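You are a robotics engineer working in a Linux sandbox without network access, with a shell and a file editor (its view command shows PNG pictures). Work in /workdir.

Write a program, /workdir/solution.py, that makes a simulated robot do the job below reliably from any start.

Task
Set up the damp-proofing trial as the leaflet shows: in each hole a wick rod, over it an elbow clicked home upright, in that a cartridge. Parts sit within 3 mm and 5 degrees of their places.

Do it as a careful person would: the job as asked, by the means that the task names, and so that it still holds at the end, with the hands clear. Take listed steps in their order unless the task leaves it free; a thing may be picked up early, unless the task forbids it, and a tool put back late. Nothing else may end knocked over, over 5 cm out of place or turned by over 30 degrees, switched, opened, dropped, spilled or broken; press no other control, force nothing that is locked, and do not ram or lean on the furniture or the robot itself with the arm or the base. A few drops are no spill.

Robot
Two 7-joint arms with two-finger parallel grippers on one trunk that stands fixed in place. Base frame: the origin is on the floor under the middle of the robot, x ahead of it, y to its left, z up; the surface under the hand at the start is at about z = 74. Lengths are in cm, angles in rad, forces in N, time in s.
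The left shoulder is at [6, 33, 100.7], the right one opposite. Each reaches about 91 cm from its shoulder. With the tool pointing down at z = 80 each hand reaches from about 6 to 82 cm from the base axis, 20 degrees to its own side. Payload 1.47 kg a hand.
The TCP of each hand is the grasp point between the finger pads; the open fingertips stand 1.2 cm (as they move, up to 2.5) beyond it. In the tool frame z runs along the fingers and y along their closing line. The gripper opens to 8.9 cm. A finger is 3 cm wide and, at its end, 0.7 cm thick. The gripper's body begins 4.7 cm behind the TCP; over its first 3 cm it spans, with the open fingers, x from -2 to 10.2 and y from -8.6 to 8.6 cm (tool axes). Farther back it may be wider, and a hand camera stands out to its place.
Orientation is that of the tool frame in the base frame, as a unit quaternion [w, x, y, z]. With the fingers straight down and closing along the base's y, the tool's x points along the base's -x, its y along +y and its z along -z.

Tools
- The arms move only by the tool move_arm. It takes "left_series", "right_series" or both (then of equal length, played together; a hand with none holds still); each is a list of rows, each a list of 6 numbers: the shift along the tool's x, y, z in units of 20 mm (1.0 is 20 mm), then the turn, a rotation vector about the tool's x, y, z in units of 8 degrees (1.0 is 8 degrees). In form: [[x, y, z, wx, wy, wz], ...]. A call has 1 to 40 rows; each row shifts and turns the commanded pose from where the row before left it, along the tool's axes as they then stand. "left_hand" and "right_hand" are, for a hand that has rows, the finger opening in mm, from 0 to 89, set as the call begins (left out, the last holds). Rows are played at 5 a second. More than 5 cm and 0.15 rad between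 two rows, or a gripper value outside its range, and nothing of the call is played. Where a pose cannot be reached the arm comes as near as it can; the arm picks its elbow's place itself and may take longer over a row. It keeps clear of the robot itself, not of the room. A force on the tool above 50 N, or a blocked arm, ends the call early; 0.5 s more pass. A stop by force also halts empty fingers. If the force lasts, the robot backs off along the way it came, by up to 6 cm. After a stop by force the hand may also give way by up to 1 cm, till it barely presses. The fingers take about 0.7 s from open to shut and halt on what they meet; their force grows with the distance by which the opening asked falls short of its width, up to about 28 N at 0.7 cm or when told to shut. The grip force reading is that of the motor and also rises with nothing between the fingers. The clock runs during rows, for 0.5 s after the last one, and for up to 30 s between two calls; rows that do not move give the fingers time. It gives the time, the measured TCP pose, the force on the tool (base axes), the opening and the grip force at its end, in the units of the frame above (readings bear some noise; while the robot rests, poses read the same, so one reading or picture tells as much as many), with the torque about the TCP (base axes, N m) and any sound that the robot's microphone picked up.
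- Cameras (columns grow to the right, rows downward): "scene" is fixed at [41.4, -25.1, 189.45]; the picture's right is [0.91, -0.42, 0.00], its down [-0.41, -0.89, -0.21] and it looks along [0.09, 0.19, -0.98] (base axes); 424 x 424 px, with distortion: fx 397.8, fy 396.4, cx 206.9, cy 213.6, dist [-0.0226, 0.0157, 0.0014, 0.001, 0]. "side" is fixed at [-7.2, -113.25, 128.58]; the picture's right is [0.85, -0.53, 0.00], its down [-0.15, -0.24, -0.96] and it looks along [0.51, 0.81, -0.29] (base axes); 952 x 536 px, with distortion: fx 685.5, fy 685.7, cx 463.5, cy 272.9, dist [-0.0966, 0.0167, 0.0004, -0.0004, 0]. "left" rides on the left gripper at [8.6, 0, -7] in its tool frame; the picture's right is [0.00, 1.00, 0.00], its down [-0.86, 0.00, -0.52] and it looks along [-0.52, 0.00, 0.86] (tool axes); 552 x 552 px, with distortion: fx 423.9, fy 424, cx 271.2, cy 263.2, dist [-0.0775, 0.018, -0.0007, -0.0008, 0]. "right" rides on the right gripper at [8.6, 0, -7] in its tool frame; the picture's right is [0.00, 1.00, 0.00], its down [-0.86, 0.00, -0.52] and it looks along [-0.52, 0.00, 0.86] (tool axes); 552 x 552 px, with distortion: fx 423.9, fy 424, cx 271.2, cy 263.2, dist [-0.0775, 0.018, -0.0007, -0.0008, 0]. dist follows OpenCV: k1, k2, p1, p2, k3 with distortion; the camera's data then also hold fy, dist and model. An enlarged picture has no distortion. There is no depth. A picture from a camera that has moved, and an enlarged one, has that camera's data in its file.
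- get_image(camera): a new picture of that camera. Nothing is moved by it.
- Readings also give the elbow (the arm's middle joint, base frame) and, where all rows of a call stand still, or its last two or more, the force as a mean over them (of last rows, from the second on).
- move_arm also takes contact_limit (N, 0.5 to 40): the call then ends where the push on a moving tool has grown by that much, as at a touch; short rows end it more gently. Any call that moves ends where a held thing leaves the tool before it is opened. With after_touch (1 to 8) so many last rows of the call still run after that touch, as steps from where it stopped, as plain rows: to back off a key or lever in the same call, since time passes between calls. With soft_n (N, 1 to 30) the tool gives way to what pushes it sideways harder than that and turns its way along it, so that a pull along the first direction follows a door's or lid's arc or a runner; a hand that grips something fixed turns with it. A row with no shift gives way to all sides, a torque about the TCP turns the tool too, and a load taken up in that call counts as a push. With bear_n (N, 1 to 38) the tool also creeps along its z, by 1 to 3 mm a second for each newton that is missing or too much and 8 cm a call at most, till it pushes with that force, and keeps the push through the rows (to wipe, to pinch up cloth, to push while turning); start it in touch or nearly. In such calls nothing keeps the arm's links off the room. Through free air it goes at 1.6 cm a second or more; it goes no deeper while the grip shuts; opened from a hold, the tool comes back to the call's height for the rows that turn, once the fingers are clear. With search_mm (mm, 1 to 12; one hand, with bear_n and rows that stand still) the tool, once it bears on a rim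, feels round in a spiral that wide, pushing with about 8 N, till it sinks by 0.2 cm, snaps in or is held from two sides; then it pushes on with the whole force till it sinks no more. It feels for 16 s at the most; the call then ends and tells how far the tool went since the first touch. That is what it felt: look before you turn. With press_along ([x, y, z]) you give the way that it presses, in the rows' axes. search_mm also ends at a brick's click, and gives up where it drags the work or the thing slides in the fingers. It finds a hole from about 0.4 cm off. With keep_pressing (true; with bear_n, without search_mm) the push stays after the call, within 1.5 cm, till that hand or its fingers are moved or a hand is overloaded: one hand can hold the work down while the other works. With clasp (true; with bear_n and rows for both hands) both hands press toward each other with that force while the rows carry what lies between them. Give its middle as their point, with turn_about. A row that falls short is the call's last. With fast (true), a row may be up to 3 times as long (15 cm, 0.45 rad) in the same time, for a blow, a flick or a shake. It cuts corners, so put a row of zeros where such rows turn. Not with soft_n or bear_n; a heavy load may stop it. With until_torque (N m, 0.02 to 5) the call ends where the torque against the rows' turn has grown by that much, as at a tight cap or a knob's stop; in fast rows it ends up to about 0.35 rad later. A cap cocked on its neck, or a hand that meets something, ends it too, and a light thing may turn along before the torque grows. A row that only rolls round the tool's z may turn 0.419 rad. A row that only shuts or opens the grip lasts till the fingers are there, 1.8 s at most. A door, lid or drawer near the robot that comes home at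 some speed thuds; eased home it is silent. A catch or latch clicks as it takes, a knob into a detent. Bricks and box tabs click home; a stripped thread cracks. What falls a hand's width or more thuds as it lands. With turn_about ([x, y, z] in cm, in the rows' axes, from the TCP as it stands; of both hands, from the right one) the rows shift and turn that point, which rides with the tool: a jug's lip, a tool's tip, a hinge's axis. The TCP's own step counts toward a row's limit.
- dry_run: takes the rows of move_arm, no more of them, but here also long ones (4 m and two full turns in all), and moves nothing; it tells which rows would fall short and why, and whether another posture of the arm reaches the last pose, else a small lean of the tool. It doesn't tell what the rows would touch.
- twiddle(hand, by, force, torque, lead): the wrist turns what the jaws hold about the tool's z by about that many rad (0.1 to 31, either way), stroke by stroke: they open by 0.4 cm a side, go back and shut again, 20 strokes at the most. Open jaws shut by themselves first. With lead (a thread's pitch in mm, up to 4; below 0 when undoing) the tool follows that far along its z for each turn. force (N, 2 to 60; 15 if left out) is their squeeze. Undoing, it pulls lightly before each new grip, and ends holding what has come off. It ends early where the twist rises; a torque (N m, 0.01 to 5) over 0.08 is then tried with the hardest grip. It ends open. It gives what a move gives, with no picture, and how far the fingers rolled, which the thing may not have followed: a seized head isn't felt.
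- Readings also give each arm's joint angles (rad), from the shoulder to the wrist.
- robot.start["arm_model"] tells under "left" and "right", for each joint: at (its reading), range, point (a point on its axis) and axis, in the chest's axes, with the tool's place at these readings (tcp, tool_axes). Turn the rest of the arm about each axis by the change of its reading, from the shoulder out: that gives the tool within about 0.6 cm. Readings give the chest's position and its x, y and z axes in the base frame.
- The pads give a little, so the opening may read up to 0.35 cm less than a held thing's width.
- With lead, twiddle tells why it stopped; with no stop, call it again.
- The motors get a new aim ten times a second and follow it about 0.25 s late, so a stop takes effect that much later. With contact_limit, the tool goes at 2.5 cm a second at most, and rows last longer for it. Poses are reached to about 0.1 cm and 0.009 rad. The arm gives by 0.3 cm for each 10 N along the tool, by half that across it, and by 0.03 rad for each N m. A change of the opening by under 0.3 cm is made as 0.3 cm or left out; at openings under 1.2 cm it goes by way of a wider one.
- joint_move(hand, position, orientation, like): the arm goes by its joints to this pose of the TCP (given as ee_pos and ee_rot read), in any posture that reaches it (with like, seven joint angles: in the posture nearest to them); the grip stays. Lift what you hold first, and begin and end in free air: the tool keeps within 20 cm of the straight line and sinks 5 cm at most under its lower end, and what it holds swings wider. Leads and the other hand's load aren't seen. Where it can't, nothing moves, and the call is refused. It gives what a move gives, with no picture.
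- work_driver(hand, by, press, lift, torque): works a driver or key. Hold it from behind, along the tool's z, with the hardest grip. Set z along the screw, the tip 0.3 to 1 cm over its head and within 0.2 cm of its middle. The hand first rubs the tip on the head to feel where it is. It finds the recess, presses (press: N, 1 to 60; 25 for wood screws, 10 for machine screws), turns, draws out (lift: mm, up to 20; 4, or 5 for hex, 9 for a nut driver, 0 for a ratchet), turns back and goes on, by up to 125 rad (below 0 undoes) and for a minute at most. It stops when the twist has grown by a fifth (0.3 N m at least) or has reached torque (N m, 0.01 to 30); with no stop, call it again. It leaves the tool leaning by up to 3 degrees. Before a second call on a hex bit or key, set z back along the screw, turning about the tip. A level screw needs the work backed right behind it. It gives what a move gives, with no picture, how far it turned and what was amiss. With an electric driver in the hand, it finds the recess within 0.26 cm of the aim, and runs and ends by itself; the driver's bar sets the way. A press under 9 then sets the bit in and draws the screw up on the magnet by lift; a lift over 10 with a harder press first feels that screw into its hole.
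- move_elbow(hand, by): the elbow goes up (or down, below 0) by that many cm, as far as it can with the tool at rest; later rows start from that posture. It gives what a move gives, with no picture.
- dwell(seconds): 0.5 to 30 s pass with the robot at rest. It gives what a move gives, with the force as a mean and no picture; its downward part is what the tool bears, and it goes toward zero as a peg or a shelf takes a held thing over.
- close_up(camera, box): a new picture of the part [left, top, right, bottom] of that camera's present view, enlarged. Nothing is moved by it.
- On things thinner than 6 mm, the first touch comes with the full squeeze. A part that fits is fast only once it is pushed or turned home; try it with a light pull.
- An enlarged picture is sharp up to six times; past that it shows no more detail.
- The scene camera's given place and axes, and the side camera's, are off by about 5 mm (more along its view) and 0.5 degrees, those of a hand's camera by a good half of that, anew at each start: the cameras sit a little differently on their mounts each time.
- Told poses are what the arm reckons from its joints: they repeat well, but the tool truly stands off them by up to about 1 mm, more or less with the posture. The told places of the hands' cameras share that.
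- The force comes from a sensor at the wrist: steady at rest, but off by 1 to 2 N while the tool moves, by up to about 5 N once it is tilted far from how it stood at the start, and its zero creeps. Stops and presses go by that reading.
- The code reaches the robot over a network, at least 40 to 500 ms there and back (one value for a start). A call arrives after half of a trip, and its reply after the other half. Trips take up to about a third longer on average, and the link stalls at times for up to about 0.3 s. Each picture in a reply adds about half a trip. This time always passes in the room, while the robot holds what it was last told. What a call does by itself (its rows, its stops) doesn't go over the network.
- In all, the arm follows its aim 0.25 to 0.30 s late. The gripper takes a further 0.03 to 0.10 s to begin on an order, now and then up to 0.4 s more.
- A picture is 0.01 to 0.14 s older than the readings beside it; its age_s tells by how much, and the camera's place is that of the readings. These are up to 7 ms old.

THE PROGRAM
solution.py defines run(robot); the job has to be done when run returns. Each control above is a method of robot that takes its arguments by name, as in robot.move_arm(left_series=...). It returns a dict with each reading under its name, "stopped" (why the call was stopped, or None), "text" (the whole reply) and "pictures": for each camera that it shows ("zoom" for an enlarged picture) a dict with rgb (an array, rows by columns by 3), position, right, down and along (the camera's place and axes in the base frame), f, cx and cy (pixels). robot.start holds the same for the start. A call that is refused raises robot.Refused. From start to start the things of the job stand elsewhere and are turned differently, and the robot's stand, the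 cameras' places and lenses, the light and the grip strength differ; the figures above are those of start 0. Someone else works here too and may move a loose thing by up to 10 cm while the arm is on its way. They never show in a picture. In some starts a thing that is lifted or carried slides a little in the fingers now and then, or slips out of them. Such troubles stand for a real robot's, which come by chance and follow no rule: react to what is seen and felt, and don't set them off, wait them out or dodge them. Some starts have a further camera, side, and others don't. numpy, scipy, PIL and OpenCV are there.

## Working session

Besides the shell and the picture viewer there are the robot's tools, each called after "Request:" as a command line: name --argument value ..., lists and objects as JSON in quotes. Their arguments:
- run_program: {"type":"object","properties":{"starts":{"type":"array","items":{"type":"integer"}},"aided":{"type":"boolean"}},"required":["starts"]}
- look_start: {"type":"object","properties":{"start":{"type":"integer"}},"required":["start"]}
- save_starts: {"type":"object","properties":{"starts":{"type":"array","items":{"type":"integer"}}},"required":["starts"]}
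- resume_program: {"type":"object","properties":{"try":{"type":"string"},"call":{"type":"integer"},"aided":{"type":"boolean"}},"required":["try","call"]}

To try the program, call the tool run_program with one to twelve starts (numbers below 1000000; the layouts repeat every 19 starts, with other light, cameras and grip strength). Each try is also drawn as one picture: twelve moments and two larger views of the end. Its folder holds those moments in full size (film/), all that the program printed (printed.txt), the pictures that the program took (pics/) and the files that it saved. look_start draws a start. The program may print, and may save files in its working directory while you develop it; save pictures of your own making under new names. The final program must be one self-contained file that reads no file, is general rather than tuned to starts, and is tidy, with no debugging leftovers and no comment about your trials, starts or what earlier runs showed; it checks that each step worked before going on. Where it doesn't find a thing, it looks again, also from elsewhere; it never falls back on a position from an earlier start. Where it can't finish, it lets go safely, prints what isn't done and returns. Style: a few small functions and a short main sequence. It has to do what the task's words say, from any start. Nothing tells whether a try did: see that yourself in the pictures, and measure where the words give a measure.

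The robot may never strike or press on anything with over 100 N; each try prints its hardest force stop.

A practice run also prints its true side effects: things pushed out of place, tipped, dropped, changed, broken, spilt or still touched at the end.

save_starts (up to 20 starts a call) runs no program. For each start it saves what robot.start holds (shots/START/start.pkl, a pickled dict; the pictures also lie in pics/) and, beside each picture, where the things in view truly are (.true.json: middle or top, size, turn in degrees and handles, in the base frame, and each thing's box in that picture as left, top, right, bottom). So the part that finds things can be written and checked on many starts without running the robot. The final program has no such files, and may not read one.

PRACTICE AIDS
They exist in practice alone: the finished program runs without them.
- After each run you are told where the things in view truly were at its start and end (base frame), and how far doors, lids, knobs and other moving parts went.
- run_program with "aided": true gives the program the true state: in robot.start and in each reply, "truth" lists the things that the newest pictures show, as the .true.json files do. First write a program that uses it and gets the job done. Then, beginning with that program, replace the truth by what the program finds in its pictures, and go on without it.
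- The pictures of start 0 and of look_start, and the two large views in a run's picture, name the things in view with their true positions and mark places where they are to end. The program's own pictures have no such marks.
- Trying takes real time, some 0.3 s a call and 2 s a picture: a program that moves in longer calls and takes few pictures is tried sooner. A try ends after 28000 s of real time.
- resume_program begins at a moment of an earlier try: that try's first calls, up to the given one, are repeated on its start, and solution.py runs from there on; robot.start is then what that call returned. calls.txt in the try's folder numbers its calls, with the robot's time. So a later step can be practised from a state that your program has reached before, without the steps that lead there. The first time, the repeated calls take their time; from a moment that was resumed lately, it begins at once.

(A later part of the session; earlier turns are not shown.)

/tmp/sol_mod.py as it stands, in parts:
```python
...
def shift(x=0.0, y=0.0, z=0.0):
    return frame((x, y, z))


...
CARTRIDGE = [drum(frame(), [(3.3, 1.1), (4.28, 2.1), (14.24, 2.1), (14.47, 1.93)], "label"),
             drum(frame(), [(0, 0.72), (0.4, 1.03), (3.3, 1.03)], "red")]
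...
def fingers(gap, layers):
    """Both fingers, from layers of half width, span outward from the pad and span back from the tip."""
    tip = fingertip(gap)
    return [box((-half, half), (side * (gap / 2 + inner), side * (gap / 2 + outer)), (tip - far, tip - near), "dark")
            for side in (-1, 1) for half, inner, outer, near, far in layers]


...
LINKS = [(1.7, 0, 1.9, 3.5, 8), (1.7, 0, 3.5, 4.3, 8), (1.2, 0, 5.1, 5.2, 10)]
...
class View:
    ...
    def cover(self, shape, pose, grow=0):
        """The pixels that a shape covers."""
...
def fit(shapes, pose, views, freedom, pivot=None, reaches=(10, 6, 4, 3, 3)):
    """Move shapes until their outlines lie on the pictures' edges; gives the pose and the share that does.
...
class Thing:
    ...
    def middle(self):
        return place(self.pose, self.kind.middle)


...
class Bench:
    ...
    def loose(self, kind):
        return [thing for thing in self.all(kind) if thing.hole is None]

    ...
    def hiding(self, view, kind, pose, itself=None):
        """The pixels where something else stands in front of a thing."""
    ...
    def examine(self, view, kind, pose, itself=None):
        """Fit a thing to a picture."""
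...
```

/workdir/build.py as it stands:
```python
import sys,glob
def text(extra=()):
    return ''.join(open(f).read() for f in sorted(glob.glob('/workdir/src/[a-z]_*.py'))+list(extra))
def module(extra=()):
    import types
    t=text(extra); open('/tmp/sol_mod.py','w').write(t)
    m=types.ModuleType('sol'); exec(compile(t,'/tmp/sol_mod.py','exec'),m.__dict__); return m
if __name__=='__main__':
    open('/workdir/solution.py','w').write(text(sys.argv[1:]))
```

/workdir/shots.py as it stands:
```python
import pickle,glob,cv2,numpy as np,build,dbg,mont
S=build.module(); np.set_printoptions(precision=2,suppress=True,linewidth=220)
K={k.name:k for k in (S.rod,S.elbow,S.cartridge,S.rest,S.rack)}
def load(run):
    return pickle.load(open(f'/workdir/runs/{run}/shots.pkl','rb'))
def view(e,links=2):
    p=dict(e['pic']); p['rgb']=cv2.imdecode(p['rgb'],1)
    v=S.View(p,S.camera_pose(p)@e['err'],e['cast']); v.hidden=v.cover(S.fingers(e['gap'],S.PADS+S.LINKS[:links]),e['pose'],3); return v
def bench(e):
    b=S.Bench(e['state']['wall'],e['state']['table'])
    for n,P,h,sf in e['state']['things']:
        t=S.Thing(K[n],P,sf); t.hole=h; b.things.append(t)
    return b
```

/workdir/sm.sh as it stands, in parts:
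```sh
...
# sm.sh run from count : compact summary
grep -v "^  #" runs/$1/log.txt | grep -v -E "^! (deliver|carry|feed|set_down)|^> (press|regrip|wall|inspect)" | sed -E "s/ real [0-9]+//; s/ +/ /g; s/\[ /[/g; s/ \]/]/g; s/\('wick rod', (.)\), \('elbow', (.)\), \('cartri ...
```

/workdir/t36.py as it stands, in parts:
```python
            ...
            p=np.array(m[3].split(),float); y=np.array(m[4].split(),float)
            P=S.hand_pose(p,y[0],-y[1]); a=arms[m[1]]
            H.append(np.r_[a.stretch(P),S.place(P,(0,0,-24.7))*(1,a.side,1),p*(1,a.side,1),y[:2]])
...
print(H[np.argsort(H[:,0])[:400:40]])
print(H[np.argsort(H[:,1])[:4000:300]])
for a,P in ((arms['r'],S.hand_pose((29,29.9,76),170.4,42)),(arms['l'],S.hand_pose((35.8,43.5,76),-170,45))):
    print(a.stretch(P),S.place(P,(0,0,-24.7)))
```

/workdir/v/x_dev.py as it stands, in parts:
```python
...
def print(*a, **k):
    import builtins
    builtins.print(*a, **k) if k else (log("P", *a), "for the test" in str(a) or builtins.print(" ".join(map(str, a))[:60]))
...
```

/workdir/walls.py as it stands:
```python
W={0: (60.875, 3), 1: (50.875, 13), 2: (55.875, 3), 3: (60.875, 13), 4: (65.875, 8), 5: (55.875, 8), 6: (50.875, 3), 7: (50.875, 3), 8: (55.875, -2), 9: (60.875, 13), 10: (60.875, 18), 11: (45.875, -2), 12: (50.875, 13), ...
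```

```bash
cd /workdir; sed -i 's/y\[0\],-y\[1\]/y[0],y[1]/; s/170.4,42/170.4,-42/; s/-170,45/-162.7,-42/; s/:4000:300/:120:10/; s/:400:40/:100:20/' t36.py; python3 t36.py | tail -21
cat > t37.py <<'E'
from shots import *
import sys
# grip shares and cartridge grey shares
G=[];C=[]
for r in sorted(glob.glob('runs/019*')+glob.glob('runs/02[01]*')):
    r=r[5:]
    try: sh=load(r)
    except Exception as e: continue
    for i,e in enumerate(sh):
        if e['why']=='gauge_grip' and i+1<len(sh):
            m=e['move']; k=K[m['kind']]; v=view(e); tool=e['pose']
            v.blockers,v.colours['pale']=(S.fingers(e['gap'],S.PADS+S.LINKS[:2]),tool),v.colours['grey']
            pads=tool@S.shift(z=1)
            p,s=S.fit([k.shape],tool@m['held'],[(v,np.zeros_like(v.hidden))],S.SNUG,pads,(6,4,3))
            G.append((k.name,s,r,i))
        elif e['why'] in('look_at','take_stock') and e['state'] and i%4==0:
            b=bench(e); v=view(e)
            for t in b.loose(S.cartridge):
                s=b.examine(v,S.cartridge,t.pose,t)
                if s.match>0.6:
                    a=v.cover(S.CARTRIDGE[:1],s.pose)&~b.hiding(v,S.cartridge,t.pose,t)
                    C.append((v.colours['grey'][a].mean(),s.shown,r,i,t.middle().round(1).tolist()))
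    del sh
pickle.dump((G,C),open('v/t37.pkl','wb'))
for k in K:
    g=sorted(x for x in G if x[0]==k)
    if g: print(k,len(g),np.percentile([x[1] for x in g],[5,10,25,50]),[(round(x[1],2),x[2],x[3]) for x in g[:8]])
C.sort(); print(len(C),np.percentile([c[0] for c in C],[1,5,25,50])); print(*C[:8],sep='\n')
E
timeout 560 python3 t37.py
```

```text
 [ 3.1  2.1  3.1  3.2  3.1  3.1  3.1]]
16860 [ 9.9 10.  19.  27.9]
[[   9.9   13.5   34.3  115.5   29.3   39.2   97.1 -162.7  -42. ]
 [  10.    13.6   34.3  115.5   29.3   39.2   97.2 -162.7  -42. ]
 [  13.    19.7   37.1  115.5   36.1   38.9   97.2 -173.9  -42.1]
 [  13.1   19.7   37.2  115.5   36.1   39.    97.1 -173.9  -41.8]
 [  15.3   28.3   36.9  103.9   30.    36.2   79.2  -23.1    4.2]]
[[  52.9  -12.1   79.1  132.4   -5.7   79.1  108.6    0.2   15.2]
 [  35.     1.1    9.   132.3    6.7    5.8  108.4   29.9   15. ]
 [  29.7    7.5   18.   130.1   13.8   18.   106.2    0.    14.8]
 [   9.9   13.5   34.3  115.5   29.3   39.2   97.1 -162.7  -42. ]
 [  10.    13.6   34.3  115.5   29.3   39.2   97.2 -162.7  -42. ]
 [  10.    13.6   34.3  115.5   29.3   39.2   97.2 -162.7  -42. ]
 [  10.    13.6   34.3  115.5   29.3   39.2   97.2 -162.7  -42. ]
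 [  30.2   15.7   21.5  130.8   21.2   24.6  106.9   29.9   14.7]
 [  47.1   17.1   -9.8  129.9   22.7   -6.5  106.1   30.1   15.3]
 [  51.1   18.   -14.5  130.7   18.1  -14.5  106.    30.     0.3]
 [  43.8   18.3   70.4  130.8   18.2   70.4  106.1   30.    -0.2]
 [  51.2   18.9  -14.4  130.7   18.9  -14.4  106.   -29.9   -0. ]]
58.71695114874618 [12.7 32.7 94.4]
14.811063283217887 [20.  38.6 94.4]
wick rod 141 [0.59 0.73 0.82 0.87] [(0.02, '021_start17', 47), (0.02, '021_start17', 45), (0.05, '021_start17', 43), (0.05, '021_start17', 46), (0.05, '021_start17', 44), (0.05, '021_start17', 48), (0.47, '020_start17', 52), (0.59, '021_start13', 35)]
elbow 124 [0.61 0.7  0.8  0.88] [(0.05, '020_start9', 48), (0.09, '021_start1', 216), (0.48, '021_start17', 161), (0.52, '021_start7', 78), (0.57, '021_start8', 54), (0.58, '021_start17', 147), (0.61, '019_start16', 53), (0.62, '019_start9', 44)]
cartridge 113 [0.41 0.53 0.63 0.71] [(0.32, '021_start8', 97), (0.37, '021_start17', 10), (0.38, '021_start7', 8), (0.38, '021_start17', 9), (0.39, '021_start17', 8), (0.4, '021_start8', 98), (0.42, '019_start17', 2), (0.43, '019_start15', 79)]
468 [0.74 0.78 0.85 0.9 ]
(np.float32(0.6893479), np.float32(1.0), '021_start3', 124, [60.7, -17.4, 76.8])
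(np.float32(0.71744263), np.float32(0.47721353), '021_start3', 264, [60.7, -17.1, 77.0])
(np.float32(0.7186021), np.float32(0.37890625), '020_start1', 60, [54.1, -41.9, 76.1])
(np.float32(0.7316306), np.float32(0.32552084), '021_start3', 88, [61.0, -17.2, 76.8])
(np.float32(0.73317844), np.float32(1.0), '020_start17', 76, [78.9, -26.2, 81.2])
(np.float32(0.7463055), np.float32(1.0), '020_start17', 76, [74.3, -31.9, 81.2])
(np.float32(0.7490224), np.float32(0.7708333), '020_start6', 28, [55.1, -26.9, 81.2])
(np.float32(0.7509046), np.float32(1.0), '020_start17', 92, [58.0, -37.1, 81.2])
```

```bash
cd /workdir; grep -n -E "^== .*cartridge|^P |^> (DROP|inspect|press|regrip|push|skip)" runs/021_start6/log.txt | tail -42 | sed -E 's/ +/ /g' | cut -c1-190
```

```text
573:P Setback: no clear way
579:P Setback: it found no way there; nothing moved
592:P Setback: no clear way
598:P Setback: it found no way there; nothing moved
611:P Setback: no clear way
617:P Setback: it found no way there; nothing moved
630:P Setback: no clear way
636:P Setback: it found no way there; nothing moved
649:P Setback: no clear way
655:P Setback: it found no way there; nothing moved
657:P SKIP elbow 1 too many setbacks
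658:> skip at shot 78
670:P Setback: no clear way
676:P Setback: it found no way there; nothing moved
689:P Setback: no clear way
695:P Setback: it found no way there; nothing moved
708:P Setback: no clear way
714:P Setback: it found no way there; nothing moved
727:P Setback: no clear way
733:P Setback: it found no way there; nothing moved
746:P Setback: no clear way
752:P Setback: it found no way there; nothing moved
765:P Setback: no clear way
771:P Setback: it found no way there; nothing moved
784:P Setback: no clear way
790:P Setback: it found no way there; nothing moved
803:P Setback: no clear way
809:P Setback: it found no way there; nothing moved
811:P SKIP elbow 0 too many setbacks
812:> skip at shot 86
813:== t991 real 937 right cartridge at [ 66.87 -20.3 81.24] -> 4 grip 2 [-165. -15. 0.] [-120.2 -15. -0. ] open 6.2 6.2
828:> DROP at [ 52.58 9.27 105.65]
831:P Setback: dropped for the test
846:== t1035 real 976 right cartridge at [ 68.46 -34.89 81.24] -> 4 grip 2 [180. -15. 0.] [-120.2 -15. -0. ] open 6.2 6.2
872:> press left -0.02 True 
876:> inspect off [0.02 0.06 0. ] [ 0.05 0.32 -0. ] est-true [ 0.02 -0.1 -0.05] axis [ 0.01 -0. 1. ] true [46.3, 23.1, 89.5] yaw 87.0 tilt 0 ft [82.2, 96.7]
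877:== t1079 real 1018 right cartridge at [ 55.21 -26.98 81.24] -> 3 grip 0 [90. -0. 0.] [134.8 0. -0. ] open 6.2 6.2
905:> press left 0.05 True 
909:> inspect off [-0.02 0.01 0.02] [ 0.31 -0.51 0. ] est-true [-0.03 -0.06 -0.04] axis [-0.01 -0.01 1. ] true [46.3, 13.0, 89.5] yaw 68.0 tilt 0 ft [82.2, 96.7]
910:== t1124 real 1067 right cartridge at [ 26.2 -35.08 81.24] -> 2 grip 0 [45. -0. -0.] [89.8 0. 0. ] open 6.2 6.2
938:> press left 0.39 True 
942:> inspect off [-0.02 0.06 0.43] [-1.14 0.06 0. ] est-true [-0.03 -0.01 -0.02] axis [0. 0.02 1. ] true [46.3, 3.0, 89.9] yaw -127.0 tilt 1 ft [82.6, 97.2]
```

```bash
cd /workdir; grep -n -E "^== .*cartridge|^P |^> (DROP|skip|locate|stock)" runs/021_start3/log.txt | tail -48 | sed -E 's/ +/ /g; s/ real [0-9]+//; s/ ft .*//' | cut -c1-170
```

```text
2292:== t3580 left cartridge at [ 55.12 -21.05 83.88] -> 3 grip 4 [151.6 -31.8 1.5] [-164.7 -33. -0. ] open 6.2 6.2
2298:P Setback: the cartridge is not where it was
2307:> locate cartridge 1 shot 526 patch [ 31.95 -32.85 77. ] None
2320:> locate cartridge 3 shot 530 patch [ 54.64 -23.24 77. ] propped True est-true [-0.03 0.05 -0.14] axis [0.02 0.01 1. ] true [55.2, -21.1, 84.0] yaw 2.0 tilt 0
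2321:> stock [('wick rod', 5), ('elbow', 5), ('cartridge', 5)]
2322:== t3622 left cartridge at [ 55.17 -21.05 83.85] -> 3 grip 4 [162.2 -31.9 1. ] [-164.7 -33. -0. ] open 6.2 6.2
2328:P Setback: the cartridge is not where it was
2337:> locate cartridge 1 shot 533 patch [ 31.52 -33.84 77. ] None
2350:> locate cartridge 3 shot 537 patch [ 54.64 -23.34 77. ] propped True est-true [-0.01 0.03 -0.16] axis [0.02 0.01 1. ] true [55.2, -21.1, 84.0] yaw 2.0 tilt 0
2351:> stock [('wick rod', 5), ('elbow', 5), ('cartridge', 5)]
2352:== t3667 left cartridge at [ 55.19 -21.07 83.82] -> 3 grip 4 [161.3 -31.9 0.9] [-164.7 -33. -0. ] open 6.2 6.2
2358:P Setback: the cartridge is not where it was
2367:> locate cartridge 1 shot 540 patch [ 31.47 -33.86 77. ] None
2380:> locate cartridge 3 shot 544 patch [ 54.63 -23.3 77. ] propped True est-true [-0.03 0.09 -0.13] axis [0.02 0. 1. ] true [55.2, -21.1, 84.0] yaw 2.0 tilt 0
2381:> stock [('wick rod', 5), ('elbow', 5), ('cartridge', 5)]
2382:== t3708 left cartridge at [ 55.17 -21.01 83.85] -> 3 grip 2 [134.7 -14.3 0.8] [165.3 -15. 0. ] open 6.2 6.2
2391:P Setback: the cartridge is not where it was
2404:> locate cartridge 3 shot 550 patch [ 56.15 -21.82 77. ] propped True est-true [-0.07 0.06 -0.08] axis [0.03 0.01 1. ] true [55.2, -21.1, 84.0] yaw 2.0 tilt 0
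2405:> stock [('wick rod', 5), ('elbow', 5), ('cartridge', 5)]
2406:== t3741 left cartridge at [ 55.13 -21.04 83.91] -> 3 grip 4 [149.7 -31.7 1.5] [-179.7 -33. 0. ] open 6.2 6.2
2412:P Setback: the cartridge is not where it was
2421:> locate cartridge 1 shot 553 patch [ 31.75 -34.87 77. ] None
2434:> locate cartridge 3 shot 557 patch [ 54.67 -23.13 77. ] propped True est-true [-0.05 0.06 -0.12] axis [0.03 0.01 1. ] true [55.2, -21.1, 84.0] yaw 2.0 tilt 0
2435:> stock [('wick rod', 5), ('elbow', 5), ('cartridge', 5)]
2436:== t3784 left cartridge at [ 55.15 -21.04 83.86] -> 3 grip 4 [161.5 -31.8 1.2] [-164.7 -33. -0. ] open 6.2 6.2
2442:P Setback: the cartridge is not where it was
2451:> locate cartridge 1 shot 560 patch [ 31.82 -33.85 77. ] None
2464:> locate cartridge 3 shot 564 patch [ 54.62 -23.3 77. ] propped True est-true [-0.03 0.09 -0.15] axis [ 0.02 -0. 1. ] true [55.2, -21.1, 84.0] yaw 2.0 tilt 0
2465:> stock [('wick rod', 5), ('elbow', 5), ('cartridge', 5)]
2466:== t3826 left cartridge at [ 55.17 -21.01 83.83] -> 3 grip 4 [149.9 -32. 0.5] [-179.7 -33. 0. ] open 6.2 6.2
2472:P Setback: the cartridge is not where it was
2481:> locate cartridge 1 shot 567 patch [ 31.78 -32.93 77. ] None
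2494:> locate cartridge 3 shot 571 patch [ 54.66 -23.32 77. ] propped True est-true [-0.08 0.07 -0.13] axis [ 0.02 -0. 1. ] true [55.2, -21.1, 84.0] yaw 2.0 tilt 0
2495:> stock [('wick rod', 5), ('elbow', 5), ('cartridge', 5)]
2496:== t3869 left cartridge at [ 55.12 -21.03 83.85] -> 3 grip 4 [154.5 -31.7 0.3] [-164.7 -33. -0. ] open 6.2 6.2
2502:P Setback: the cartridge is not where it was
2511:> locate cartridge 1 shot 574 patch [ 32.09 -33.68 77. ] None
2524:> locate cartridge 3 shot 578 patch [ 54.63 -23.26 77. ] propped True est-true [-0.02 0.08 -0.13] axis [0.02 0.01 1. ] true [55.2, -21.1, 84.0] yaw 2.0 tilt 0
2525:> stock [('wick rod', 5), ('elbow', 5), ('cartridge', 5)]
2526:P SKIP cartridge 3 too many setbacks
2527:> skip at shot 578
2529:== t3915 right cartridge at [ 55.18 -21.02 83.85] -> 2 grip 2 [-164.5 -13.8 0. ] [-134.7 -15. -0. ] open 6.2 6.2
2561:== t3957 right cartridge at [ 44.7 -31.85 81.24] -> 1 grip 0 [150. -0.1 -0. ] [-179.7 0. 0. ] open 6.2 6.2
2577:> DROP at [ 49.04 -18.51 100.6 ]
2580:P Setback: dropped for the test
2594:> locate cartridge 3 shot 588 known propped False est-true [-0.03 0.12 0.05] axis [ 0. -0. 1.] true [48.9, -18.5, 81.2] yaw 96.0 tilt 0
2595:> stock [('wick rod', 5), ('elbow', 5), ('cartridge', 5)]
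2596:== t4007 right cartridge at [ 48.87 -18.38 81.24] -> 1 grip 0 [-72.8 -0. -0. ] [-59.7 -0. -0. ] open 6.2 6.2
```

```bash
cd /workdir; sed -n '922,945p' runs/021_start6/log.txt | sed -E 's/ +/ /g; s/ j3,7.*\] / /' | cut -c1-200; grep -h "^> inspect" runs/01[89]*/log.txt runs/02[01]*/log.txt | sed -E 's/> inspect off \[([^]]*)\].*true \[([^]]*)\].*/\1 \2/; s/,//g' | awk 'NF==6{print $3, $6}' | sort -k2,2n -k1,1n | awk '{n[$2]++; s[$2]+=$1; if(!($2 in lo))lo[$2]=$1; hi[$2]=$1} END{for(k in n)print k,n[k],s[k]/n[k],lo[k],hi[k]}' | sort -n
```

```text
 #705 t1143 r 5 [ 26.18 -35.01 89.46] [45. 0.1 -0.1] F [-0.3 1.3 -1.5] T [-0.18 -0.04 0. ] g 4.16 
 #707 t1148 r 24 [ 46.28 2.99 100.71] [90. -0.1 -0.2] F [-0.3 1.2 -1.5] T [-0.17 -0.03 0. ] g 4.16 
 #708 shot 102 gauge_grip
> grip shift [0.03 0.03 0.01] turn [0.23 0.11 0.01] est-true [-0.03 -0.05 -0. ] axis [-0.01 0. 1. ] true [46.3, 3.0, 95.0] yaw -127.0 tilt 0 ft [87.7, 102.2]
 #709 t1151 r 1 [ 46.32 2.94 100.7 ] [90. 0.2 0.2] F [-0.6 0.9 -1.4] T [-0.13 -0.09 0. ] g 4.16 
 #710 t1154 r 14 [46.34 2.98 97.19] [90. 0.2 0.2] F [0. 1.5 0.1] T [-0.14 -0.02 0. ] g 4.16 nd): the force on the tool changed by as much as was asked; 
 #711 t1155 r 3 [46.35 3.01 97.19] [90. 0.1 0.2] F [-2.2 -0.4 7.5] T [-0.31 0.15 -0.01] g 4.16 
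 #712 t1156 r 3 [46.38 3.1 97.15] [90. 0.3 0.2] F [-2.6 -0.2 13. ] T [-0.29 0.27 -0.02] g 4.16 
 #713 t1158 r 3 [46.28 3.16 96.96] [90.2 0.7 -0.2] F [-1.9 1.1 16.4] T [-0.21 0.19 0. ] g 4.16 
 #714 t1159 r 3 [46.33 3.23 96.48] [90.2 0.5 -0.2] F [-1.7 1.2 17.2] T [-0.17 0.09 0. ] g 4.16 
 #715 t1160 r 3 [46.36 3.2 95.94] [89.7 0.4 0.2] F [-0.6 1.8 17. ] T [-0.14 0.02 0.01] g 4.16 
 #716 t1161 r 3 [46.4 3.22 95.8 ] [89.7 0.3 0.3] F [-1.6 -0.2 21.8] T [-0.09 0.18 0.01] g 4.16 
 #717 t1162 r 3 [46.4 3.23 95.78] [89.7 0.3 0.2] F [-3.4 -2. 29.1] T [-0.28 0.23 0. ] g 4.16 
 #718 t1164 r 2 [46.4 3.2 95.66] [89.7 0.4 0.1] F [-3.8 -2.1 31. ] T [-0.26 0.27 -0.01] g 4.16 
 #719 t1164 r 2 [46.34 3.14 95.55] [89.6 0.7 -0.2] F [-2.6 -1.6 33. ] T [-0.2 0.18 -0.04] g 4.16 
 #720 t1166 r 2 [46.33 3.09 95.53] [90. 0.7 -0.2] F [ 2. 4.1 -1. ] T [ 0.1 -0.26 -0.07] g 4.16 
> press left 0.39 True 
 #721 t1167 r 3 [46.27 3.03 95.43] [90. 0.2 0. ] F [-0.2 1.1 0. ] T [-0.15 -0.03 0. ] g 6.2 
 #722 t1168 r 2 [46.18 2.9 99.09] [90. 0.3 0. ] F [-0.4 1.2 0.1] T [-0.17 -0.05 -0.01] g 6.2 
 #723 shot 103 inspect
> inspect off [-0.02 0.06 0.43] [-1.14 0.06 0. ] est-true [-0.03 -0.01 -0.02] axis [0. 0.02 1. ] true [46.3, 3.0, 89.9] yaw -127.0 tilt 1 ft [82.6, 97.2]
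 #725 t1170 r 7 [ 46.24 2.97 104.51] [90. -0. 0.2] F [-0.2 1.5 0. ] T [-0.21 -0.03 -0.01] g 6.2 
 #726 t1176 r J [ 23.96 -49.98 111.95] [-89.9 -0.1 0.1] F [-0.4 1.2 0.5] T [-0.17 -0.05 0. ] g 6.2 
END t1176 real 1116 cpu 111
89.4 18 -0.0211111 -0.13 0.07
89.5 78 0.00666667 -0.16 0.12
89.6 5 0.188 0.11 0.29
89.9 1 0.43 0.43 0.43
```

```bash
cd /workdir; cat runs/01[89]*/log.txt runs/02[01]*/log.txt | awk '/^== /{k=($0~/cartridge/)?"c":(($0~/elbow/)?"e":"r"); h=($0~/-> [0-9] /); n=0} /^> press/{ if(h){n++; print k n, $4}}' | python3 -c "
import sys,numpy as np,collections
d=collections.defaultdict(list)
for l in sys.stdin: a,b=l.split(); d[a].append(float(b))
for k in sorted(d): print(k,len(d[k]),np.percentile(d[k],[0,5,25,50,75,90,95,100]).round(2))
"; cp -r src v/bak/src_021
```

```text
c1 95 [-0.15 -0.11 -0.03  0.02  0.06  0.11  0.19  4.74]
c2 4 [0.   0.02 0.09 0.14 0.17 0.18 0.19 0.19]
c3 2 [0.02 0.02 0.04 0.06 0.07 0.08 0.09 0.09]
c4 1 [0.25 0.25 0.25 0.25 0.25 0.25 0.25 0.25]
c5 1 [0.09 0.09 0.09 0.09 0.09 0.09 0.09 0.09]
c6 1 [0.21 0.21 0.21 0.21 0.21 0.21 0.21 0.21]
e1 121 [-0.31 -0.17 -0.11 -0.07 -0.03  0.01  0.07  0.91]
e2 6 [-0.09 -0.08 -0.04 -0.01  0.04  0.06  0.07  0.08]
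e3 1 [-0.05 -0.05 -0.05 -0.05 -0.05 -0.05 -0.05 -0.05]
r1 166 [-0.15 -0.1  -0.05  0.    0.04  0.08  2.08  7.13]
r2 156 [-0.27 -0.15 -0.06 -0.01  0.05  0.1   0.13  6.95]
r3 14 [-0.2  -0.15 -0.1  -0.06  0.01  0.11  2.48  6.82]
r4 1 [6.67 6.67 6.67 6.67 6.67 6.67 6.67 6.67]
r5 1 [6.41 6.41 6.41 6.41 6.41 6.41 6.41 6.41]
r6 1 [-0.04 -0.04 -0.04 -0.04 -0.04 -0.04 -0.04 -0.04]
```

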